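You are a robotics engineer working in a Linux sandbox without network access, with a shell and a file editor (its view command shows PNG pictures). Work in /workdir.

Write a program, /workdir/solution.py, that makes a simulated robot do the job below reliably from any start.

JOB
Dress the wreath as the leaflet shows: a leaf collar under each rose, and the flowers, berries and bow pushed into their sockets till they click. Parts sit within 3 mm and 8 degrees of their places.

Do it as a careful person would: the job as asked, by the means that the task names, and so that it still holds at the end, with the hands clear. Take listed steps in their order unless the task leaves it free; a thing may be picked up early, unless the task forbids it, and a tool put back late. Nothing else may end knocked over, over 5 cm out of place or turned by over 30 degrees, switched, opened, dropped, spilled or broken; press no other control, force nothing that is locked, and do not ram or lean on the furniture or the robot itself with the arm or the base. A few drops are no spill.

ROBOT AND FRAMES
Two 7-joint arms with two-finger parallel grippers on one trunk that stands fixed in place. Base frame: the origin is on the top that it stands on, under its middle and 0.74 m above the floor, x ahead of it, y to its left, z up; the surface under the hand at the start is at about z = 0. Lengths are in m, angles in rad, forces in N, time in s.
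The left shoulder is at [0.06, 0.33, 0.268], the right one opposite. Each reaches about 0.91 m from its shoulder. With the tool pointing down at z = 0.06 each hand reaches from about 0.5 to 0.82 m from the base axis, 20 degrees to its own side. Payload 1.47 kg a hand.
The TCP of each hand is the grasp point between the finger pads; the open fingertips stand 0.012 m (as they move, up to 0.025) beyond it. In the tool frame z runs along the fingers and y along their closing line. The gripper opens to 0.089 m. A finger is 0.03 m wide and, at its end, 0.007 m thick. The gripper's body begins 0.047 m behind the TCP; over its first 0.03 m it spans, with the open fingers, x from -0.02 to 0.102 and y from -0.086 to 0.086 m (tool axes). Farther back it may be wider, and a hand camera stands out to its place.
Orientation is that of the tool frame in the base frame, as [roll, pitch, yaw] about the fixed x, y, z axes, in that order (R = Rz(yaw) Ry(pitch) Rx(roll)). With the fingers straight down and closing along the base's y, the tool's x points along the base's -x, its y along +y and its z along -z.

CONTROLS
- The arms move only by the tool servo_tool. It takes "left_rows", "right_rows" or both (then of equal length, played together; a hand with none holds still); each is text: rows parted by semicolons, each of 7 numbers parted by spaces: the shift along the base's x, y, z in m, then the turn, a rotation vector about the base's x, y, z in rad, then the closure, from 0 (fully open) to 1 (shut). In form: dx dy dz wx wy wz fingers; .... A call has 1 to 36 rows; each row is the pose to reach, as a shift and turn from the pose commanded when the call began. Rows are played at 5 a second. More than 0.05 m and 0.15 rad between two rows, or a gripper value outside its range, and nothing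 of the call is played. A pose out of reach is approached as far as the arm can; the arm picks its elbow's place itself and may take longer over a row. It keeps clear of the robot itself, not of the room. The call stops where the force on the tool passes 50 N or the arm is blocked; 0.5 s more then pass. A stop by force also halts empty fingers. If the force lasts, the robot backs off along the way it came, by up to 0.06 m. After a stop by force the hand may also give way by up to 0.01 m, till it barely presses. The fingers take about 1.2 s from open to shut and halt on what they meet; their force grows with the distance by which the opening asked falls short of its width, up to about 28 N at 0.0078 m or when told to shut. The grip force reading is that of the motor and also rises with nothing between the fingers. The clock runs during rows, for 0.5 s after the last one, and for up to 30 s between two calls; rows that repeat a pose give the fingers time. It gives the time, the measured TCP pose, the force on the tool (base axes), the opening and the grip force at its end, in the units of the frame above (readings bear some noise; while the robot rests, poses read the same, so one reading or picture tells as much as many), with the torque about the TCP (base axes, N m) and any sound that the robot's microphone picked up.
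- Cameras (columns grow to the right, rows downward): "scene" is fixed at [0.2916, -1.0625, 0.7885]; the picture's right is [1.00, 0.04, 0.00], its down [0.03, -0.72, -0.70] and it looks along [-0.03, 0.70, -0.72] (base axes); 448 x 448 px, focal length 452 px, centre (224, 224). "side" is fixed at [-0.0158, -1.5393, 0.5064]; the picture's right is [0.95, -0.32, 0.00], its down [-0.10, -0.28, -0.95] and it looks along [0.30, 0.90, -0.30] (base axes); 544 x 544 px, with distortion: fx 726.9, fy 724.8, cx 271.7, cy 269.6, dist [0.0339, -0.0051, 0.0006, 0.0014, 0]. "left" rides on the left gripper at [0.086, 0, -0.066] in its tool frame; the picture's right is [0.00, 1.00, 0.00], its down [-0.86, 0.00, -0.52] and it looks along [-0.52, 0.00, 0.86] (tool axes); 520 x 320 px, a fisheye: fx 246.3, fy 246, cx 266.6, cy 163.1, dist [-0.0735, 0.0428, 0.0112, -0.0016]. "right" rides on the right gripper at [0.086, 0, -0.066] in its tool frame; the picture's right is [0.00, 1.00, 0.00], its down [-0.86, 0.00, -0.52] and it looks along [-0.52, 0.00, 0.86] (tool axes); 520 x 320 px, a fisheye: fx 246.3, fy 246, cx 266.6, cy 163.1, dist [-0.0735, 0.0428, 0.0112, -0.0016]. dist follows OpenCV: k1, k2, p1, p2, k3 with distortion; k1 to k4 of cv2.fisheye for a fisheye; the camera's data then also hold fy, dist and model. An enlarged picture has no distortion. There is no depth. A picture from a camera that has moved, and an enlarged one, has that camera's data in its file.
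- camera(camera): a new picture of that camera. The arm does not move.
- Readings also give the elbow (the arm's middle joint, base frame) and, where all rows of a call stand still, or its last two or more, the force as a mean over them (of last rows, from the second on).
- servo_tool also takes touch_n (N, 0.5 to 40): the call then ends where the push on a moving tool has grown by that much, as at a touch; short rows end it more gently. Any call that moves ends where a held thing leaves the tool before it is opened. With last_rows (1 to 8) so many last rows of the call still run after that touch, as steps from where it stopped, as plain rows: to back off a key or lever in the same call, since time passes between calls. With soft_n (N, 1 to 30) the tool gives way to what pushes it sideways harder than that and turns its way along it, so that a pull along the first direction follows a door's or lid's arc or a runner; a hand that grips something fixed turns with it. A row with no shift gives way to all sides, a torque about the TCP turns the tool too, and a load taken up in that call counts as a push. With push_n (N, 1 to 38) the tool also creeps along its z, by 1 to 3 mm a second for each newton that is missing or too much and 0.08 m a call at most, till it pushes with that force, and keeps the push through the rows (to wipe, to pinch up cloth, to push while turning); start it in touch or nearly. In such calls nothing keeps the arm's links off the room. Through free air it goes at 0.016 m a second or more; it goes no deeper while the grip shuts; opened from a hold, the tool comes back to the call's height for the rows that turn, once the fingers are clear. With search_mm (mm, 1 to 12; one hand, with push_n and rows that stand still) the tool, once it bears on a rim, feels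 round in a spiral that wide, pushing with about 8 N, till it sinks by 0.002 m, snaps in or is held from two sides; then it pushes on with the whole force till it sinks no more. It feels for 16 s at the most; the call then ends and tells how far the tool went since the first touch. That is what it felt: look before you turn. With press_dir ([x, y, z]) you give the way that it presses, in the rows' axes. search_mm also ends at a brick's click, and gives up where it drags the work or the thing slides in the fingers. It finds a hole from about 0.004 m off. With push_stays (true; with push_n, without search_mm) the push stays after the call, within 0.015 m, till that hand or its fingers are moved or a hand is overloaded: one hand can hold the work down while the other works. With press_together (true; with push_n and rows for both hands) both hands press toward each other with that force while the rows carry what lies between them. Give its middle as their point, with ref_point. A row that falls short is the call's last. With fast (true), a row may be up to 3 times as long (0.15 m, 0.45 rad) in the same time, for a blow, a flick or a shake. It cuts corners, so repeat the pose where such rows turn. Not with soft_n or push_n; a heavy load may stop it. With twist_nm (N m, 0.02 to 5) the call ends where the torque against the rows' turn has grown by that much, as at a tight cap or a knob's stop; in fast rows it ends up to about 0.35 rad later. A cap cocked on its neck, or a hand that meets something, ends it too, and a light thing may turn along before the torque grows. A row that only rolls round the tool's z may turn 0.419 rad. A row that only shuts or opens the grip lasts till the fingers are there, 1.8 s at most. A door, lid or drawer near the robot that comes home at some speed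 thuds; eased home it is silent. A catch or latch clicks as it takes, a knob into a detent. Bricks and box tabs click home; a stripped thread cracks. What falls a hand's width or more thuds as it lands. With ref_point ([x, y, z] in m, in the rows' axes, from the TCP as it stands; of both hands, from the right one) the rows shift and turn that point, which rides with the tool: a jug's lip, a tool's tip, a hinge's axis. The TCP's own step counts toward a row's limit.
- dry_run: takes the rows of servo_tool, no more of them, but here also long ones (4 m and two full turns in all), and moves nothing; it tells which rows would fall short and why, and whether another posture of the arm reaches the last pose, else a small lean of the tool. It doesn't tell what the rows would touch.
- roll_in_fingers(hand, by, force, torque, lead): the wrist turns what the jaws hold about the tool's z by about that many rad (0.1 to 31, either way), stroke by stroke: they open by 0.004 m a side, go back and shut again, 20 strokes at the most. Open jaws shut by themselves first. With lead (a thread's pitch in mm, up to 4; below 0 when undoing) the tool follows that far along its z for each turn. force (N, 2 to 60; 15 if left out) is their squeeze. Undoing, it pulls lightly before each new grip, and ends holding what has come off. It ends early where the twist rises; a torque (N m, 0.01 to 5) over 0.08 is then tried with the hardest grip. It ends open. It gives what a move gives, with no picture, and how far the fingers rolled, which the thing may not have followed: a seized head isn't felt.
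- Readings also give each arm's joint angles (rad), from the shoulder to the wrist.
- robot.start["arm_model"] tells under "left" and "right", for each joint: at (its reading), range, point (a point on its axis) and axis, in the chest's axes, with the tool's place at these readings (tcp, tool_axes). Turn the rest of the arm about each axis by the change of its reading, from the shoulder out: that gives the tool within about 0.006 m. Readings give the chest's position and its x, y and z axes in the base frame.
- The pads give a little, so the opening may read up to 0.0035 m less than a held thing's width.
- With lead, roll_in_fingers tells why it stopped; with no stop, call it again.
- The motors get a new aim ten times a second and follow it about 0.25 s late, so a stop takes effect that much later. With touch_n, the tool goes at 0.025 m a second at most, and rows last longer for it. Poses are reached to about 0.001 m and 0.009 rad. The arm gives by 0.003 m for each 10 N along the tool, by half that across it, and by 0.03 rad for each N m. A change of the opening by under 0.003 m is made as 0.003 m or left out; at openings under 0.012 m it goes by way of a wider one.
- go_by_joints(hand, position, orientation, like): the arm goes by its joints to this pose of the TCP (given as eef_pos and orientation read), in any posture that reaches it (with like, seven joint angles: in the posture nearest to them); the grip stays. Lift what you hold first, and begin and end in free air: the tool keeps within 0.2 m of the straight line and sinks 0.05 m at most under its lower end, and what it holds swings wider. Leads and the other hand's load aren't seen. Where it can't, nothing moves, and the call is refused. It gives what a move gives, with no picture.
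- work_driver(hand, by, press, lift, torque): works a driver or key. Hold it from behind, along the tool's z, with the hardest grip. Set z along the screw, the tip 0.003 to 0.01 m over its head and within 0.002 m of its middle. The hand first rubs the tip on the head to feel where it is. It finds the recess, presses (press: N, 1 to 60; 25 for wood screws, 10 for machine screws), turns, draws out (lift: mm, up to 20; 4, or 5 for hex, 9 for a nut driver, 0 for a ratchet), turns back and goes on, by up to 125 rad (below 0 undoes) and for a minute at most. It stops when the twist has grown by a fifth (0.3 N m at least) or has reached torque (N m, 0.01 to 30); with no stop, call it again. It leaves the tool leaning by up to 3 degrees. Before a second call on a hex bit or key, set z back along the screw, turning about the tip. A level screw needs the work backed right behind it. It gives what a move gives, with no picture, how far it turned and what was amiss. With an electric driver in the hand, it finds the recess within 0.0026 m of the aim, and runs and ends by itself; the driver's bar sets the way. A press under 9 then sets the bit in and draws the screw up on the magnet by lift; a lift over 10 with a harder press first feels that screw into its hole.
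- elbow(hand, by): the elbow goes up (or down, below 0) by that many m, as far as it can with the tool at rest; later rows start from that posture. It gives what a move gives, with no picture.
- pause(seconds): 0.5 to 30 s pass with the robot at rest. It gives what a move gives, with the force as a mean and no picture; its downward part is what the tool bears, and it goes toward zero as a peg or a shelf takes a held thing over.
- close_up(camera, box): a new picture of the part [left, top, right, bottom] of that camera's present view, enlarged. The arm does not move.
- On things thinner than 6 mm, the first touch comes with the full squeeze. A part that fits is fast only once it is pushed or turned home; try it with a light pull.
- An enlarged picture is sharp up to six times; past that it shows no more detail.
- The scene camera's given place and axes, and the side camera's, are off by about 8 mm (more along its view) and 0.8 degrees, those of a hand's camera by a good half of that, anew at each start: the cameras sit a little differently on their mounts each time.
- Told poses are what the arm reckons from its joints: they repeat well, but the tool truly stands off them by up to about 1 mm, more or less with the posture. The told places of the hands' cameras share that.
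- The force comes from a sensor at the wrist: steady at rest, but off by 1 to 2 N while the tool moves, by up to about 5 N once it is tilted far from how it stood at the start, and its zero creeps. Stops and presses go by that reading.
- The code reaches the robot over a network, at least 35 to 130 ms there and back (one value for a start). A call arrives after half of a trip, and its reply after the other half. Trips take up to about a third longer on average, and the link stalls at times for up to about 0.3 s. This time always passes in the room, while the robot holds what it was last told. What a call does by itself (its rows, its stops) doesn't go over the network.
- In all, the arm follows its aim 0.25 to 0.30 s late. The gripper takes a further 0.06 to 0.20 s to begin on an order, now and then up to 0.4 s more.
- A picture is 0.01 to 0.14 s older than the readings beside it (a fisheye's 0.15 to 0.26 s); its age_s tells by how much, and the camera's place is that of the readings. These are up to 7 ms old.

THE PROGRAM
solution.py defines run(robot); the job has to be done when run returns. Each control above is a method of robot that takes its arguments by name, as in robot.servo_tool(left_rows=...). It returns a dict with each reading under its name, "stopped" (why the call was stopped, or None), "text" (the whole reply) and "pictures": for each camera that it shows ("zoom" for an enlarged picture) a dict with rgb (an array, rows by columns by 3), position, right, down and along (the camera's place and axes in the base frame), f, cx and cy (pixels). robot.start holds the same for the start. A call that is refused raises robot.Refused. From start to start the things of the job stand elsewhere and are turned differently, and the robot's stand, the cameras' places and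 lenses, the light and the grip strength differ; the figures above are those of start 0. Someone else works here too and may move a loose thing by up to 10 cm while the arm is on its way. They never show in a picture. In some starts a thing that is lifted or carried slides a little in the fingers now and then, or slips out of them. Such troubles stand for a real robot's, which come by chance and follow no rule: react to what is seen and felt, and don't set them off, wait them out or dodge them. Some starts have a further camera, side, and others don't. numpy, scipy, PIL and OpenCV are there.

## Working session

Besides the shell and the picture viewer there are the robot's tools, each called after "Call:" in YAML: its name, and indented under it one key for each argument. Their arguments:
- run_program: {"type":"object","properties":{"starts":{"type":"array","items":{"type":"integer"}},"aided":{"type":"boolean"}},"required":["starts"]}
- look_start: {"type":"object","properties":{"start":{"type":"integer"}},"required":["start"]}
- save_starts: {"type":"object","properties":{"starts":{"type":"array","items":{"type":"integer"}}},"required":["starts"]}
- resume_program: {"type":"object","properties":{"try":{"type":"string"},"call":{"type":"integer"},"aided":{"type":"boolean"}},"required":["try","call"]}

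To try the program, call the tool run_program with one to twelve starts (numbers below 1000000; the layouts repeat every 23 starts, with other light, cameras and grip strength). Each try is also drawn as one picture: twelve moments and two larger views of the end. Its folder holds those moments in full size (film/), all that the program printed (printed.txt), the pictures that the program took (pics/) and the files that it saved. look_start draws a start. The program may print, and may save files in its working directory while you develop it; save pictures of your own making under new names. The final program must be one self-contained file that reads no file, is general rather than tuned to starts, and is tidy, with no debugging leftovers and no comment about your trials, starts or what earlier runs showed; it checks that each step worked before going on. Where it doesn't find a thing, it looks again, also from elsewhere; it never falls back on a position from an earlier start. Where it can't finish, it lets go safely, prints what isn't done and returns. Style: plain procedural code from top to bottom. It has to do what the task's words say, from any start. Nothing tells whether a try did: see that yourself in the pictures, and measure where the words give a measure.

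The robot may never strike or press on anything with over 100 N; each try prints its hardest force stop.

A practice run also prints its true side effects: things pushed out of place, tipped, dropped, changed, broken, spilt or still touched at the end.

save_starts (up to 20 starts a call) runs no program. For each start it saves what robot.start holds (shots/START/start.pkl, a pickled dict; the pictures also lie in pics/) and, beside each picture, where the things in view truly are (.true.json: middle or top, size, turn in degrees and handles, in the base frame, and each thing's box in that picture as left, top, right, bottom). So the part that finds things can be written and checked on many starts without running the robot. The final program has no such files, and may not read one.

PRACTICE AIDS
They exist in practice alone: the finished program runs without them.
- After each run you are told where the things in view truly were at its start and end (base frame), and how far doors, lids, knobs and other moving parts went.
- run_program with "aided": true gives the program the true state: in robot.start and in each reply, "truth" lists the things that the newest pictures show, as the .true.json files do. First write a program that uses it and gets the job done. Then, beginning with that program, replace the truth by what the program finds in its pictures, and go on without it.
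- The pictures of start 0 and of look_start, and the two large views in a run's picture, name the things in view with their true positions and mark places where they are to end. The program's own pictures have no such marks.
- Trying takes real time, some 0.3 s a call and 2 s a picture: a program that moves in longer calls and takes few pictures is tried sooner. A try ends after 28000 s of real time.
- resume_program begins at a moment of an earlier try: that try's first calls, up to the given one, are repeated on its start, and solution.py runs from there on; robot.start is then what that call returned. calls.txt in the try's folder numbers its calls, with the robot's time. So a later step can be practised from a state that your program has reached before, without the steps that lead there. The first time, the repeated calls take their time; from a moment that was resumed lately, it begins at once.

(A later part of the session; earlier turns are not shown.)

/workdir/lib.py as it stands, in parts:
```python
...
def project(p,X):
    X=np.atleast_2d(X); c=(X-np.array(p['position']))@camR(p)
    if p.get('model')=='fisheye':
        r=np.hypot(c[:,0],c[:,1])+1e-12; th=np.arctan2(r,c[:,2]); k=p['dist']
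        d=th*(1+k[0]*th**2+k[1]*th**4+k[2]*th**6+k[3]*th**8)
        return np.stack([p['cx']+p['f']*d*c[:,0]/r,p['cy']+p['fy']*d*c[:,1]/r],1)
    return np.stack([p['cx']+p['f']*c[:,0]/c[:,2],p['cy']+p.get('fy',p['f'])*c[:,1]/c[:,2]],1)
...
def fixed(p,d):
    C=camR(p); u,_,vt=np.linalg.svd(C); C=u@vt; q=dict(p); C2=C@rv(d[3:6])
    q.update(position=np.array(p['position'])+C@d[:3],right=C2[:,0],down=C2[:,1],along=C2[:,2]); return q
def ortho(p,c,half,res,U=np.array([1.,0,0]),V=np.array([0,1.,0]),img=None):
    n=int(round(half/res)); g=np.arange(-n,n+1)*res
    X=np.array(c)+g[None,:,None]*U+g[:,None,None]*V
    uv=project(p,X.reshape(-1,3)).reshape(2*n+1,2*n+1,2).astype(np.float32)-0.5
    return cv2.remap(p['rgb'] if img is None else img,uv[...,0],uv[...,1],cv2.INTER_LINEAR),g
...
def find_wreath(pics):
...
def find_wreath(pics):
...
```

Call:
run_program:
  starts: [13,14,15,16,17,18,19,20,21,22]
  aided: true

```text
start 13: the program ran to its end; ended at 67 s after 57 calls; force stops 0; side effects: none; picture: runs/009_start13/film.png
truly, at the start (base frame, m): leaf collar middle [0.194, 0.05, 0.016], turned -26.0 degrees; leaf collar middle [0.15, 0.18, 0.015], turned 8.0 degrees; leaf collar middle [0.33, 0.04, 0.016], turned -56.0 degrees; leaf collar middle [0.33, 0.152, 0.016], turned -39.0 degrees; leaf collar middle [0.44, 0.04, 0.016], turned -22.0 degrees; leaf collar middle [0.491, 0.181, 0.016], turned -42.0 degrees; yellow mum middle [0.19, -0.07, 0.031], turned -90.0 degrees; purple rose middle [0.305, -0.54, 0.032], turned -82.0 degrees; berry pick middle [0.338, -0.601, 0.03], turned -47.0 degrees; pink rose middle [0.508, -0.574, 0.023], turned -119.0 degrees; yellow mum middle [0.47, -0.07, 0.031], turned -90.0 degrees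; cream rose middle [0.509, -0.708, 0.023], turned 138.0 degrees; berry pick middle [0.224, -0.69, 0.031], turned 27.0 degrees; cream rose middle [0.38, -0.57, 0.034], turned -91.0 degrees; yellow mum middle [0.195, -0.618, 0.029], turned 116.0 degrees; pink rose middle [0.415, -0.458, 0.032], turned 145.0 degrees
truly, at the end (base frame, m): leaf collar middle [0.194, 0.05, 0.016], turned -26.0 degrees; leaf collar middle [0.15, 0.18, 0.015], turned 8.0 degrees; leaf collar middle [0.33, 0.04, 0.016], turned -56.0 degrees; leaf collar middle [0.33, 0.152, 0.016], turned -39.0 degrees; leaf collar middle [0.44, 0.04, 0.016], turned -22.0 degrees; leaf collar middle [0.491, 0.181, 0.016], turned -42.0 degrees; yellow mum middle [0.19, -0.07, 0.031], turned -90.0 degrees; purple rose middle [0.305, -0.54, 0.032], turned -82.0 degrees; berry pick middle [0.338, -0.601, 0.03], turned -47.0 degrees; pink rose middle [0.508, -0.574, 0.023], turned -119.0 degrees; yellow mum middle [0.47, -0.07, 0.031], turned -90.0 degrees; cream rose middle [0.509, -0.708, 0.023], turned 138.0 degrees; berry pick middle [0.224, -0.69, 0.031], turned 27.0 degrees; cream rose middle [0.38, -0.57, 0.034], turned -91.0 degrees; yellow mum middle [0.195, -0.618, 0.029], turned 116.0 degrees; pink rose middle [0.415, -0.458, 0.032], turned 145.0 degrees

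start 14: the program ran to its end; ended at 72 s after 57 calls; force stops 0; side effects: none; picture: runs/009_start14/film.png
truly, at the start (base frame, m): leaf collar middle [0.146, 0.049, 0.014], turned 4.0 degrees; leaf collar middle [0.159, 0.165, 0.016], turned 56.0 degrees; leaf collar middle [0.279, 0.007, 0.016], turned -123.0 degrees; leaf collar middle [0.352, 0.166, 0.016], turned -87.0 degrees; leaf collar middle [0.519, 0.068, 0.013], turned -13.0 degrees; leaf collar middle [0.467, 0.195, 0.016], turned 78.0 degrees; yellow mum middle [0.427, 0.034, 0.029], turned 153.0 degrees; purple rose middle [0.373, -0.704, 0.023], turned -70.0 degrees; berry pick middle [0.246, -0.596, 0.029], turned 113.0 degrees; pink rose middle [0.475, -0.637, 0.032], turned -179.0 degrees; yellow mum middle [0.47, -0.07, 0.031], turned -90.0 degrees; cream rose middle [0.503, -0.711, 0.023], turned 29.0 degrees; berry pick middle [0.304, -0.714, 0.022], turned 178.0 degrees; cream rose middle [0.368, -0.596, 0.032], turned 33.0 degrees; yellow mum middle [0.146, -0.457, 0.02], turned 38.0 degrees; pink rose middle [0.429, -0.479, 0.032], turned -134.0 degrees
truly, at the end (base frame, m): leaf collar middle [0.146, 0.049, 0.014], turned 4.0 degrees; leaf collar middle [0.159, 0.165, 0.016], turned 56.0 degrees; leaf collar middle [0.279, 0.007, 0.016], turned -123.0 degrees; leaf collar middle [0.352, 0.166, 0.016], turned -87.0 degrees; leaf collar middle [0.519, 0.068, 0.013], turned -13.0 degrees; leaf collar middle [0.467, 0.195, 0.016], turned 78.0 degrees; yellow mum middle [0.427, 0.034, 0.029], turned 153.0 degrees; purple rose middle [0.373, -0.704, 0.023], turned -70.0 degrees; berry pick middle [0.246, -0.596, 0.029], turned 113.0 degrees; pink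 rose middle [0.475, -0.637, 0.032], turned -179.0 degrees; yellow mum middle [0.47, -0.07, 0.031], turned -90.0 degrees; cream rose middle [0.503, -0.711, 0.023], turned 29.0 degrees; berry pick middle [0.304, -0.714, 0.022], turned 178.0 degrees; cream rose middle [0.368, -0.596, 0.032], turned 33.0 degrees; yellow mum middle [0.146, -0.457, 0.02], turned 38.0 degrees; pink rose middle [0.429, -0.479, 0.032], turned -134.0 degrees

start 15: the program ran to its end; ended at 66 s after 57 calls; force stops 0; side effects: none; picture: runs/009_start15/film.png
truly, at the start (base frame, m): leaf collar middle [0.22, 0.04, 0.016], turned -90.0 degrees; leaf collar middle [0.153, 0.159, 0.016], turned -7.0 degrees; leaf collar middle [0.33, 0.04, 0.016], turned -56.0 degrees; leaf collar middle [0.272, 0.167, 0.016], turned 49.0 degrees; leaf collar middle [0.476, 0.017, 0.016], turned -165.0 degrees; leaf collar middle [0.481, 0.197, 0.016], turned 44.0 degrees; yellow mum middle [0.14, -0.036, 0.02], turned -14.0 degrees; purple rose middle [0.315, -0.716, 0.023], turned -149.0 degrees; berry pick middle [0.137, -0.251, 0.022], turned -173.0 degrees; pink rose middle [0.518, -0.571, 0.023], turned 68.0 degrees; yellow mum middle [0.47, -0.07, 0.031], turned -90.0 degrees; cream rose middle [0.237, -0.555, 0.032], turned -103.0 degrees; berry pick middle [0.272, -0.438, 0.031], turned -108.0 degrees; cream rose middle [0.38, -0.57, 0.034], turned -90.0 degrees; yellow mum middle [0.161, -0.487, 0.029], turned -85.0 degrees; pink rose middle [0.348, -0.485, 0.032], turned -161.0 degrees
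truly, at the end (base frame, m): leaf collar middle [0.22, 0.04, 0.016], turned -90.0 degrees; leaf collar middle [0.153, 0.159, 0.016], turned -7.0 degrees; leaf collar middle [0.33, 0.04, 0.016], turned -56.0 degrees; leaf collar middle [0.272, 0.167, 0.016], turned 49.0 degrees; leaf collar middle [0.476, 0.017, 0.016], turned -165.0 degrees; leaf collar middle [0.481, 0.197, 0.016], turned 44.0 degrees; yellow mum middle [0.14, -0.036, 0.02], turned -14.0 degrees; purple rose middle [0.315, -0.716, 0.023], turned -149.0 degrees; berry pick middle [0.137, -0.251, 0.022], turned -173.0 degrees; pink rose middle [0.518, -0.571, 0.023], turned 68.0 degrees; yellow mum middle [0.47, -0.07, 0.031], turned -90.0 degrees; cream rose middle [0.237, -0.555, 0.032], turned -103.0 degrees; berry pick middle [0.272, -0.438, 0.031], turned -108.0 degrees; cream rose middle [0.38, -0.57, 0.034], turned -90.0 degrees; yellow mum middle [0.161, -0.487, 0.029], turned -85.0 degrees; pink rose middle [0.348, -0.485, 0.032], turned -161.0 degrees

start 16: the program ran to its end; ended at 67 s after 57 calls; force stops 0; side effects: none; picture: runs/009_start16/film.png
truly, at the start (base frame, m): leaf collar middle [0.141, 0.03, 0.013], turned 128.0 degrees; leaf collar middle [0.164, 0.156, 0.016], turned -46.0 degrees; leaf collar middle [0.286, 0.034, 0.016], turned -33.0 degrees; leaf collar middle [0.33, 0.152, 0.016], turned -39.0 degrees; leaf collar middle [0.484, 0.052, 0.016], turned 13.0 degrees; leaf collar middle [0.498, 0.234, 0.013], turned 23.0 degrees; yellow mum middle [0.19, -0.07, 0.031], turned -90.0 degrees; purple rose middle [0.511, -0.505, 0.023], turned -167.0 degrees; berry pick middle [0.274, -0.697, 0.019], turned -68.0 degrees; pink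 rose middle [0.486, -0.585, 0.032], turned 112.0 degrees; yellow mum middle [0.395, -0.048, 0.029], turned -3.0 degrees; cream rose middle [0.517, -0.715, 0.023], turned -39.0 degrees; berry pick middle [0.305, -0.442, 0.031], turned -149.0 degrees; cream rose middle [0.189, -0.643, 0.032], turned 176.0 degrees; yellow mum middle [0.19, -0.41, 0.031], turned -90.0 degrees; pink rose middle [0.346, -0.553, 0.032], turned -71.0 degrees
truly, at the end (base frame, m): leaf collar middle [0.141, 0.03, 0.013], turned 128.0 degrees; leaf collar middle [0.164, 0.156, 0.016], turned -46.0 degrees; leaf collar middle [0.286, 0.034, 0.016], turned -33.0 degrees; leaf collar middle [0.33, 0.152, 0.016], turned -39.0 degrees; leaf collar middle [0.484, 0.052, 0.016], turned 13.0 degrees; leaf collar middle [0.498, 0.234, 0.013], turned 23.0 degrees; yellow mum middle [0.19, -0.07, 0.031], turned -90.0 degrees; purple rose middle [0.511, -0.505, 0.023], turned -167.0 degrees; berry pick middle [0.274, -0.697, 0.019], turned -68.0 degrees; pink rose middle [0.486, -0.585, 0.032], turned 112.0 degrees; yellow mum middle [0.395, -0.048, 0.029], turned -3.0 degrees; cream rose middle [0.517, -0.715, 0.023], turned -39.0 degrees; berry pick middle [0.305, -0.442, 0.031], turned -149.0 degrees; cream rose middle [0.189, -0.643, 0.032], turned 176.0 degrees; yellow mum middle [0.19, -0.41, 0.031], turned -90.0 degrees; pink rose middle [0.346, -0.553, 0.032], turned -71.0 degrees

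start 17: the program ran to its end; ended at 71 s after 57 calls; force stops 0; side effects: none; picture: runs/009_start17/film.png
truly, at the start (base frame, m): leaf collar middle [0.241, 0.023, 0.016], turned -166.0 degrees; leaf collar middle [0.255, 0.143, 0.016], turned 33.0 degrees; leaf collar middle [0.38, 0.04, 0.016], turned -56.0 degrees; leaf collar middle [0.444, 0.198, 0.016], turned 118.0 degrees; leaf collar middle [0.534, 0.01, 0.016], turned -161.0 degrees; leaf collar middle [0.554, 0.184, 0.016], turned -15.0 degrees; yellow mum middle [0.24, -0.07, 0.031], turned -90.0 degrees; purple rose middle [0.254, -0.518, 0.032], turned 4.0 degrees; berry pick middle [0.349, -0.523, 0.031], turned 17.0 degrees; pink rose middle [0.561, -0.539, 0.023], turned -84.0 degrees; yellow mum middle [0.52, -0.07, 0.031], turned -90.0 degrees; cream rose middle [0.553, -0.65, 0.032], turned -32.0 degrees; berry pick middle [0.319, -0.708, 0.022], turned 105.0 degrees; cream rose middle [0.423, -0.454, 0.025], turned 165.0 degrees; yellow mum middle [0.24, -0.41, 0.031], turned -90.0 degrees; pink rose middle [0.344, -0.44, 0.032], turned -87.0 degrees
truly, at the end (base frame, m): leaf collar middle [0.241, 0.023, 0.016], turned -166.0 degrees; leaf collar middle [0.255, 0.143, 0.016], turned 33.0 degrees; leaf collar middle [0.38, 0.04, 0.016], turned -56.0 degrees; leaf collar middle [0.444, 0.198, 0.016], turned 118.0 degrees; leaf collar middle [0.534, 0.01, 0.016], turned -161.0 degrees; leaf collar middle [0.554, 0.184, 0.016], turned -15.0 degrees; yellow mum middle [0.24, -0.07, 0.031], turned -90.0 degrees; purple rose middle [0.254, -0.518, 0.032], turned 4.0 degrees; berry pick middle [0.349, -0.523, 0.031], turned 17.0 degrees; pink rose middle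 [0.561, -0.539, 0.023], turned -84.0 degrees; yellow mum middle [0.52, -0.07, 0.031], turned -90.0 degrees; cream rose middle [0.553, -0.65, 0.032], turned -32.0 degrees; berry pick middle [0.319, -0.708, 0.022], turned 105.0 degrees; cream rose middle [0.423, -0.454, 0.025], turned 165.0 degrees; yellow mum middle [0.24, -0.41, 0.031], turned -90.0 degrees; pink rose middle [0.344, -0.44, 0.032], turned -87.0 degrees

start 18: the program ran to its end; ended at 72 s after 57 calls; force stops 0; side effects: none; picture: runs/009_start18/film.png
truly, at the start (base frame, m): leaf collar middle [0.22, 0.04, 0.016], turned -90.0 degrees; leaf collar middle [0.166, 0.162, 0.016], turned 156.0 degrees; leaf collar middle [0.324, 0.098, 0.016], turned 175.0 degrees; leaf collar middle [0.329, 0.216, 0.016], turned 19.0 degrees; leaf collar middle [0.49, 0.039, 0.016], turned 65.0 degrees; leaf collar middle [0.463, 0.183, 0.016], turned 19.0 degrees; yellow mum middle [0.333, 0.022, 0.029], turned 7.0 degrees; purple rose middle [0.504, -0.574, 0.032], turned 155.0 degrees; berry pick middle [0.313, -0.442, 0.031], turned 179.0 degrees; pink rose middle [0.509, -0.662, 0.023], turned -92.0 degrees; yellow mum middle [0.47, -0.07, 0.031], turned -90.0 degrees; cream rose middle [0.307, -0.609, 0.025], turned -159.0 degrees; berry pick middle [0.235, -0.455, 0.031], turned 70.0 degrees; cream rose middle [0.394, -0.602, 0.032], turned -18.0 degrees; yellow mum middle [0.231, -0.665, 0.029], turned -11.0 degrees; pink rose middle [0.391, -0.455, 0.032], turned 39.0 degrees
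truly, at the end (base frame, m): leaf collar middle [0.22, 0.04, 0.016], turned -90.0 degrees; leaf collar middle [0.166, 0.162, 0.016], turned 156.0 degrees; leaf collar middle [0.324, 0.098, 0.016], turned 175.0 degrees; leaf collar middle [0.329, 0.216, 0.016], turned 19.0 degrees; leaf collar middle [0.49, 0.039, 0.016], turned 65.0 degrees; leaf collar middle [0.463, 0.183, 0.016], turned 19.0 degrees; yellow mum middle [0.333, 0.022, 0.029], turned 7.0 degrees; purple rose middle [0.504, -0.574, 0.032], turned 155.0 degrees; berry pick middle [0.313, -0.442, 0.031], turned 179.0 degrees; pink rose middle [0.509, -0.662, 0.023], turned -92.0 degrees; yellow mum middle [0.47, -0.07, 0.031], turned -90.0 degrees; cream rose middle [0.307, -0.609, 0.025], turned -159.0 degrees; berry pick middle [0.235, -0.455, 0.031], turned 70.0 degrees; cream rose middle [0.394, -0.602, 0.032], turned -18.0 degrees; yellow mum middle [0.231, -0.665, 0.029], turned -11.0 degrees; pink rose middle [0.391, -0.455, 0.032], turned 39.0 degrees

start 19: the program ran to its end; ended at 69 s after 57 calls; force stops 0; side effects: none; picture: runs/009_start19/film.png
truly, at the start (base frame, m): leaf collar middle [0.22, 0.04, 0.016], turned -90.0 degrees; leaf collar middle [0.162, 0.151, 0.016], turned 14.0 degrees; leaf collar middle [0.347, 0.098, 0.016], turned 33.0 degrees; leaf collar middle [0.319, 0.229, 0.014], turned 24.0 degrees; leaf collar middle [0.464, 0.017, 0.016], turned -102.0 degrees; leaf collar middle [0.489, 0.202, 0.016], turned 9.0 degrees; yellow mum middle [0.148, 0.017, 0.02], turned 85.0 degrees; purple rose middle [0.465, -0.49, 0.034], turned -90.0 degrees; berry pick middle [0.299, -0.712, 0.022], turned -31.0 degrees; pink rose middle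 [0.465, -0.575, 0.034], turned -90.0 degrees; yellow mum middle [0.47, -0.07, 0.031], turned -90.0 degrees; cream rose middle [0.494, -0.653, 0.032], turned 54.0 degrees; berry pick middle [0.231, -0.714, 0.022], turned 167.0 degrees; cream rose middle [0.407, -0.565, 0.025], turned 142.0 degrees; yellow mum middle [0.299, -0.535, 0.023], turned 19.0 degrees; pink rose middle [0.371, -0.449, 0.032], turned -45.0 degrees
truly, at the end (base frame, m): leaf collar middle [0.22, 0.04, 0.016], turned -90.0 degrees; leaf collar middle [0.162, 0.151, 0.016], turned 14.0 degrees; leaf collar middle [0.347, 0.098, 0.016], turned 33.0 degrees; leaf collar middle [0.319, 0.229, 0.014], turned 24.0 degrees; leaf collar middle [0.464, 0.017, 0.016], turned -102.0 degrees; leaf collar middle [0.489, 0.202, 0.016], turned 9.0 degrees; yellow mum middle [0.148, 0.017, 0.02], turned 85.0 degrees; purple rose middle [0.465, -0.49, 0.034], turned -90.0 degrees; berry pick middle [0.299, -0.712, 0.022], turned -31.0 degrees; pink rose middle [0.465, -0.575, 0.034], turned -90.0 degrees; yellow mum middle [0.47, -0.07, 0.031], turned -90.0 degrees; cream rose middle [0.494, -0.653, 0.032], turned 54.0 degrees; berry pick middle [0.231, -0.714, 0.022], turned 167.0 degrees; cream rose middle [0.407, -0.565, 0.025], turned 142.0 degrees; yellow mum middle [0.299, -0.535, 0.023], turned 19.0 degrees; pink rose middle [0.371, -0.449, 0.032], turned -45.0 degrees

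start 20: the program ran to its end; ended at 68 s after 57 calls; force stops 0; side effects: none; picture: runs/009_start20/film.png
truly, at the start (base frame, m): leaf collar middle [0.185, 0.026, 0.016], turned 30.0 degrees; leaf collar middle [0.22, 0.152, 0.016], turned -73.0 degrees; leaf collar middle [0.347, -0.005, 0.016], turned -95.0 degrees; leaf collar middle [0.33, 0.152, 0.016], turned -39.0 degrees; leaf collar middle [0.458, 0.035, 0.016], turned 134.0 degrees; leaf collar middle [0.466, 0.18, 0.016], turned -35.0 degrees; yellow mum middle [0.19, -0.07, 0.031], turned -90.0 degrees; purple rose middle [0.498, -0.487, 0.032], turned -170.0 degrees; berry pick middle [0.299, -0.454, 0.031], turned 177.0 degrees; pink rose middle [0.489, -0.593, 0.032], turned -3.0 degrees; yellow mum middle [0.47, -0.07, 0.031], turned -90.0 degrees; cream rose middle [0.501, -0.673, 0.032], turned -105.0 degrees; berry pick middle [0.392, -0.588, 0.031], turned -19.0 degrees; cream rose middle [0.23, -0.652, 0.032], turned 99.0 degrees; yellow mum middle [0.212, -0.453, 0.029], turned 21.0 degrees; pink rose middle [0.38, -0.485, 0.034], turned -90.0 degrees
truly, at the end (base frame, m): leaf collar middle [0.185, 0.026, 0.016], turned 30.0 degrees; leaf collar middle [0.22, 0.152, 0.016], turned -73.0 degrees; leaf collar middle [0.347, -0.005, 0.016], turned -95.0 degrees; leaf collar middle [0.33, 0.152, 0.016], turned -39.0 degrees; leaf collar middle [0.458, 0.035, 0.016], turned 134.0 degrees; leaf collar middle [0.466, 0.18, 0.016], turned -35.0 degrees; yellow mum middle [0.19, -0.07, 0.031], turned -90.0 degrees; purple rose middle [0.498, -0.487, 0.032], turned -170.0 degrees; berry pick middle [0.299, -0.454, 0.031], turned 177.0 degrees; pink rose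 middle [0.489, -0.593, 0.032], turned -3.0 degrees; yellow mum middle [0.47, -0.07, 0.031], turned -90.0 degrees; cream rose middle [0.501, -0.673, 0.032], turned -105.0 degrees; berry pick middle [0.392, -0.588, 0.031], turned -19.0 degrees; cream rose middle [0.23, -0.652, 0.032], turned 99.0 degrees; yellow mum middle [0.212, -0.453, 0.029], turned 21.0 degrees; pink rose middle [0.38, -0.485, 0.034], turned -90.0 degrees

start 21: the program ran to its end; ended at 72 s after 57 calls; force stops 0; side effects: none; picture: runs/009_start21/film.png
truly, at the start (base frame, m): leaf collar middle [0.153, 0.046, 0.016], turned 87.0 degrees; leaf collar middle [0.197, 0.141, 0.016], turned -84.0 degrees; leaf collar middle [0.287, 0.022, 0.016], turned 57.0 degrees; leaf collar middle [0.314, 0.159, 0.016], turned 28.0 degrees; leaf collar middle [0.44, 0.04, 0.016], turned -22.0 degrees; leaf collar middle [0.456, 0.183, 0.016], turned 34.0 degrees; yellow mum middle [0.157, -0.039, 0.029], turned 4.0 degrees; purple rose middle [0.465, -0.49, 0.034], turned -90.0 degrees; berry pick middle [0.361, -0.582, 0.031], turned 164.0 degrees; pink rose middle [0.452, -0.589, 0.032], turned -84.0 degrees; yellow mum middle [0.47, -0.07, 0.031], turned -90.0 degrees; cream rose middle [0.447, -0.672, 0.032], turned -149.0 degrees; berry pick middle [0.519, -0.607, 0.022], turned -111.0 degrees; cream rose middle [0.212, -0.693, 0.032], turned -166.0 degrees; yellow mum middle [0.237, -0.48, 0.029], turned 9.0 degrees; pink rose middle [0.38, -0.485, 0.034], turned -90.0 degrees
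truly, at the end (base frame, m): leaf collar middle [0.153, 0.046, 0.016], turned 87.0 degrees; leaf collar middle [0.197, 0.141, 0.016], turned -84.0 degrees; leaf collar middle [0.287, 0.022, 0.016], turned 57.0 degrees; leaf collar middle [0.314, 0.159, 0.016], turned 28.0 degrees; leaf collar middle [0.44, 0.04, 0.016], turned -22.0 degrees; leaf collar middle [0.456, 0.183, 0.016], turned 34.0 degrees; yellow mum middle [0.157, -0.039, 0.029], turned 4.0 degrees; purple rose middle [0.465, -0.49, 0.034], turned -90.0 degrees; berry pick middle [0.361, -0.582, 0.031], turned 164.0 degrees; pink rose middle [0.452, -0.589, 0.032], turned -84.0 degrees; yellow mum middle [0.47, -0.07, 0.031], turned -90.0 degrees; cream rose middle [0.447, -0.672, 0.032], turned -149.0 degrees; berry pick middle [0.519, -0.607, 0.022], turned -111.0 degrees; cream rose middle [0.212, -0.693, 0.032], turned -166.0 degrees; yellow mum middle [0.237, -0.48, 0.029], turned 9.0 degrees; pink rose middle [0.38, -0.485, 0.034], turned -90.0 degrees

start 22: the program ran to its end; ended at 69 s after 57 calls; force stops 0; side effects: none; picture: runs/009_start22/film.png
truly, at the start (base frame, m): leaf collar middle [0.159, 0.024, 0.016], turned 43.0 degrees; leaf collar middle [0.22, 0.152, 0.016], turned -73.0 degrees; leaf collar middle [0.297, 0.035, 0.016], turned 115.0 degrees; leaf collar middle [0.331, 0.204, 0.016], turned 56.0 degrees; leaf collar middle [0.503, 0.076, 0.016], turned -84.0 degrees; leaf collar middle [0.486, 0.232, 0.014], turned 46.0 degrees; yellow mum middle [0.19, -0.07, 0.031], turned -90.0 degrees; purple rose middle [0.465, -0.49, 0.034], turned -90.0 degrees; berry pick middle [0.306, -0.666, 0.031], turned 90.0 degrees; pink rose middle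 [0.485, -0.584, 0.032], turned 145.0 degrees; yellow mum middle [0.47, -0.07, 0.031], turned -90.0 degrees; cream rose middle [0.523, -0.709, 0.023], turned 78.0 degrees; berry pick middle [0.228, -0.643, 0.031], turned -25.0 degrees; cream rose middle [0.331, -0.577, 0.032], turned -47.0 degrees; yellow mum middle [0.163, -0.457, 0.029], turned 141.0 degrees; pink rose middle [0.396, -0.522, 0.032], turned 21.0 degrees
truly, at the end (base frame, m): leaf collar middle [0.159, 0.024, 0.016], turned 43.0 degrees; leaf collar middle [0.22, 0.152, 0.016], turned -73.0 degrees; leaf collar middle [0.297, 0.035, 0.016], turned 115.0 degrees; leaf collar middle [0.331, 0.204, 0.016], turned 56.0 degrees; leaf collar middle [0.503, 0.076, 0.016], turned -84.0 degrees; leaf collar middle [0.486, 0.232, 0.014], turned 46.0 degrees; yellow mum middle [0.19, -0.07, 0.031], turned -90.0 degrees; purple rose middle [0.465, -0.49, 0.034], turned -90.0 degrees; berry pick middle [0.306, -0.666, 0.031], turned 90.0 degrees; pink rose middle [0.485, -0.584, 0.032], turned 145.0 degrees; yellow mum middle [0.47, -0.07, 0.031], turned -90.0 degrees; cream rose middle [0.523, -0.709, 0.023], turned 78.0 degrees; berry pick middle [0.228, -0.643, 0.031], turned -25.0 degrees; cream rose middle [0.331, -0.577, 0.032], turned -47.0 degrees; yellow mum middle [0.163, -0.457, 0.029], turned 141.0 degrees; pink rose middle [0.396, -0.522, 0.032], turned 21.0 degrees
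```

```bash
cd /workdir && cat > caldata.py <<'E'
# calibrates the survey runs; writes data/S.pkl with corrected pictures
from lib import *
from scipy.optimize import least_squares
import glob,os
res=0.0004
g=np.arange(-20,21)*res; rr=np.hypot(*np.meshgrid(g,g))
T=cv2.GaussianBlur(((rr>.003)&(rr<.0058)).astype(np.float32)-0.5*(rr<.0028).astype(np.float32),(0,0),1.5)
def find(p,X,w):
    o,gg=ortho(p,X,w+.008,res); G=o[...,1].astype(np.float32)
    if (G==0).mean()>.05: return None
    s=cv2.matchTemplate(G,T,cv2.TM_CCOEFF_NORMED); _,mx,_,(i,j)=cv2.minMaxLoc(s)
    if mx<.6 or not(0<i<s.shape[1]-1 and 0<j<s.shape[0]-1): return None
    sub=lambda a,b,c:(a-c)/2/(a-2*b+c)
    return X+[gg[i+20]+res*sub(*s[j,i-1:i+2]),gg[j+20]+res*sub(*s[j-1:j+2,i]),0]
A=np.pi+np.r_[0,np.linspace(.5838,2*np.pi-.5838,13)]
def S(x): return np.c_[x[6]+.13*np.cos(A+x[9]),x[7]+.13*np.sin(A+x[9]),np.full(14,x[8])]
os.makedirs('data',exist_ok=True)
for s in range(23):
    V=pickle.load(open(glob.glob(f'runs/00[789]_start{s}/views.pkl')[0],'rb')); line=f'{s}'
    for hand in('left','right'):
        P=[p for h,p in V['cal'] if h==hand]
        c,_=find_wreath(P[:1]); x=np.r_[np.zeros(6),c,.046,0]
        for w in(.016,.005,.003):
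            obs=[(n,k,project(q,Y)[0]) for n,p in enumerate(P) for q in [fixed(p,x[:6])] for k,X in enumerate(S(x)) for Y in[find(q,X,w)] if Y is not None]
            def f(x):
                Q=[project(fixed(p,x[:6]),S(x)) for p in P]
                return np.r_[np.concatenate([Q[n][k]-uv for n,k,uv in obs]),x[:3]/.004*.3,x[3:6]/.008*.3,(x[8]-.046)/.001*.3]
            x=least_squares(f,x,loss='soft_l1',f_scale=.5).x; e=f(x)[:-7]
        line+=f' {hand[0]} {len(P)} {len(obs)} {(x[6:]*1000).round(1)} {e.std():.2f}'
        V[hand]=x
    print(line)
    for k in('over','tiles'): V[k]=[fixed(p,x[:6]) for p in V[k]]
    V['cal']=[(h,fixed(p,V[h][:6])) for h,p in V['cal']]
    pickle.dump(V,open(f'data/{s}.pkl','wb'))
E
python3 caldata.py
```

```text
0 l 4 53 [ 331.  -239.6   47.1    0.5] 0.12 r 4 53 [ 329.1 -240.2   46.    -1.4] 0.15
1 l 4 53 [ 380.2 -190.4   46.8   -0.2] 0.10 r 4 51 [ 380.4 -189.7   45.8   -1.4] 0.10
2 l 4 54 [ 329.8 -240.    47.1    2.6] 0.12 r 4 53 [ 330.1 -240.3   46.     2.5] 0.13
3 l 4 54 [ 329.2 -240.3   47.7   -2.5] 0.14 r 4 52 [ 329.2 -239.9   46.2   -3.2] 0.15
4 l 4 54 [ 331.4 -239.3   46.3   -1. ] 0.11 r 4 50 [ 329.9 -240.2   46.1    2.9] 0.12
5 l 4 49 [ 329.1 -240.2   48.    -0.2] 0.14 r 4 52 [ 329.8 -239.9   45.5   -2.6] 0.13
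6 l 4 53 [ 329.4 -240.7   47.9    7.2] 0.16 r 4 53 [ 330.9 -239.1   45.8   -0.3] 0.09
7 l 4 55 [ 330.4 -238.8   46.6    3.1] 0.12 r 4 54 [ 330.  -239.2   46.4   -0.5] 0.13
8 l 4 53 [ 330.3 -240.4   47.2   -1.2] 0.13 r 4 54 [ 329.9 -240.4   46.8   -1.8] 0.13
9 l 4 54 [ 330.9 -239.8   47.3    3.4] 0.12 r 4 54 [ 330.1 -240.2   45.6    3.5] 0.11
10 l 4 50 [ 329.3 -240.    46.7   -2.7] 0.15 r 4 51 [ 329.5 -240.7   46.4   -1.3] 0.13
11 l 4 54 [ 330.3 -241.5   47.9    5.3] 0.14 r 4 53 [ 328.7 -240.5   46.5   -1.4] 0.18
12 l 4 54 [ 329.5 -240.2   46.3   -1. ] 0.12 r 4 50 [ 329.9 -240.    46.3    1.8] 0.11
13 l 4 52 [ 330.1 -239.8   47.     1.8] 0.10 r 4 54 [ 329.9 -239.9   46.    -0.9] 0.18
14 l 4 54 [ 329.7 -239.1   47.1    4.3] 0.16 r 4 53 [ 329.8 -239.6   45.6   -0.4] 0.14
15 l 4 54 [ 329.3 -240.    46.6   -0.9] 0.10 r 4 54 [ 330.7 -238.8   45.4   -2.5] 0.11
16 l 4 52 [ 329.5 -240.    47.8   -5.5] 0.13 r 4 52 [ 329.8 -239.3   46.6   -1.4] 0.13
17 l 4 52 [ 379.1 -239.8   47.1   -1.1] 0.13 r 4 52 [ 379.2 -240.3   46.4   -0.7] 0.13
18 l 4 52 [ 328.7 -239.9   46.1    3.5] 0.15 r 4 53 [ 329.3 -239.4   46.3    0.5] 0.14
19 l 4 54 [ 330.9 -240.    47.6    0. ] 0.14 r 4 55 [ 329.6 -239.6   45.2    0.6] 0.11
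20 l 4 51 [ 330.7 -240.2   46.7   -0.1] 0.14 r 4 51 [ 330.  -240.5   46.    -1.2] 0.15
21 l 4 53 [ 330.1 -241.    46.9   -1.1] 0.18 r 4 51 [ 329.6 -239.9   46.1    1.1] 0.13
22 l 4 52 [ 330.  -239.8   47.1   -1.3] 0.14 r 4 50 [ 330.6 -240.2   46.8   -1.7] 0.17
```

```bash
cd /workdir && python3 - <<'E'
from lib import *
# median orthophoto in wreath frame at holder-top height, over starts
acc=[];acc2=[]
for s in range(23):
    V=pickle.load(open(f'data/{s}.pkl','rb')); c=V['right'][6:8]
    for z,A in((.025,acc),(.009,acc2)):
        o=[ortho(p,[c[0],c[1]-.3,z],.25,.001)[0] for p in V['over'][:3]]
        A+=o
a=np.median(acc,0).astype(np.uint8)
acc=[]
for s in range(23):
    V=pickle.load(open(f'data/{s}.pkl','rb')); c=V['right'][6:8]
    acc+=[ortho(p,[c[0],c[1]+.3,.009],.25,.001)[0] for p in V['over'][3:]]
b=np.median(acc,0).astype(np.uint8); a2=np.median(acc2,0).astype(np.uint8)
cv2.imwrite('v/m.png',np.hstack([a,a2,b])[...,::-1])
g=cv2.GaussianBlur(a[...,1].astype(np.float32),(0,0),1.5); d=cv2.GaussianBlur(g,(0,0),5)-g
for j,i in np.argwhere((d==cv2.dilate(d,np.ones((15,15))))&(d>22)): print((i-250,j-250-300,int(d[j,i])),end=' ')
E
```

```text
(np.int64(-116), np.int64(-541), 33) (np.int64(-236), np.int64(-536), 24) (np.int64(-216), np.int64(-523), 26) (np.int64(-129), np.int64(-521), 29) (np.int64(-197), np.int64(-506), 25) (np.int64(-144), np.int64(-500), 33) (np.int64(-179), np.int64(-490), 29) (np.int64(-163), np.int64(-489), 32) (np.int64(135), np.int64(-420), 34) (np.int64(50), np.int64(-415), 42) (np.int64(135), np.int64(-409), 23) (np.int64(54), np.int64(-405), 27) (np.int64(-23), np.int64(-403), 22) (np.int64(-35), np.int64(-400), 45) (np.int64(135), np.int64(-335), 28) (np.int64(50), np.int64(-330), 32) (np.int64(-36), np.int64(-320), 53) (np.int64(-116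), np.int64(-310), 42) (np.int64(-105), np.int64(-305), 32) (np.int64(124), np.int64(-265), 36) (np.int64(144), np.int64(-256), 22) (np.int64(62), np.int64(-253), 29) (np.int64(135), np.int64(-250), 37) (np.int64(50), np.int64(-245), 43) (np.int64(126), np.int64(-241), 27) (np.int64(-36), np.int64(-239), 50) (np.int64(-128), np.int64(-170), 53) (np.int64(-141), np.int64(-169), 49) (np.int64(16), np.int64(-162), 35) (np.int64(-4), np.int64(-161), 37) (np.int64(241), np.int64(-161), 23) (np.int64(-26), np.int64(-158), 35) (np.int64(52), np.int64(-155), 36) (np.int64(66), np.int64(-149), 39) (np.int64(241), np.int64(-149), 25) (np.int64(-66), np.int64(-143), 22) (np.int64(-92), np.int64(-138), 30) (np.int64(97), np.int64(-129), 32) (np.int64(-18), np.int64(-127), 22) (np.int64(40), np.int64(-122), 23) (np.int64(-142), np.int64(-114), 34) (np.int64(236), np.int64(-105), 32) (np.int64(-130), np.int64(-98), 23) (np.int64(-6), np.int64(-98), 25) (np.int64(-18), np.int64(-83), 29) (np.int64(27), np.int64(-80), 28) (np.int64(63), np.int64(-80), 30) (np.int64(-57), np.int64(-77), 52) (np.int64(45), np.int64(-71), 29) (np.int64(-16), np.int64(-70), 30) (np.int64(-145), np.int64(-68), 23) (np.int64(-172), np.int64(-63), 24) (np.int64(-79), np.int64(-63), 24) (np.int64(-14), np.int64(-57), 32) (np.int64(-151), np.int64(-50), 25) (np.int64(71), np.int64(-50), 39) (np.int64(145), np.int64(-50), 25) (np.int64(155), np.int64(-50), 32) 
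```

View /workdir/v/m.png

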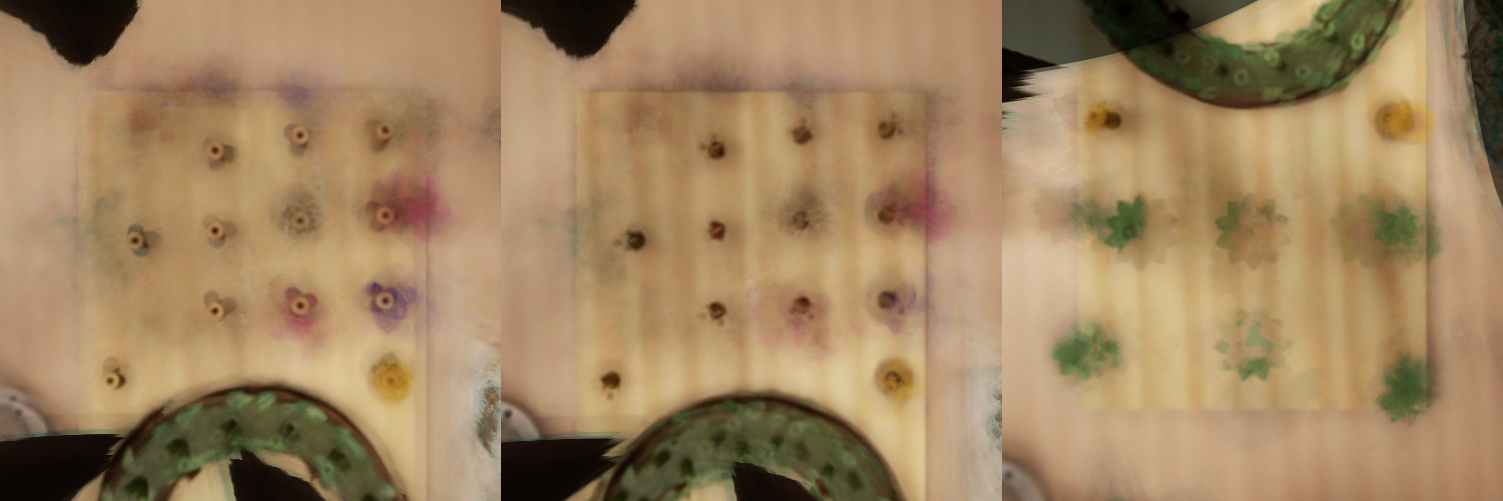

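```bash
cd /workdir && ls && wc -l *.py
```

```text
__pycache__
cal0.py
cal_left.npy
cal_right.npy
caldata.py
data
lib.py
mont.py
pics
runs
shots
solution.py
start0
tab.py
v
   39 cal0.py
   34 caldata.py
  124 lib.py
   14 mont.py
   26 solution.py
   10 tab.py
  247 total
```

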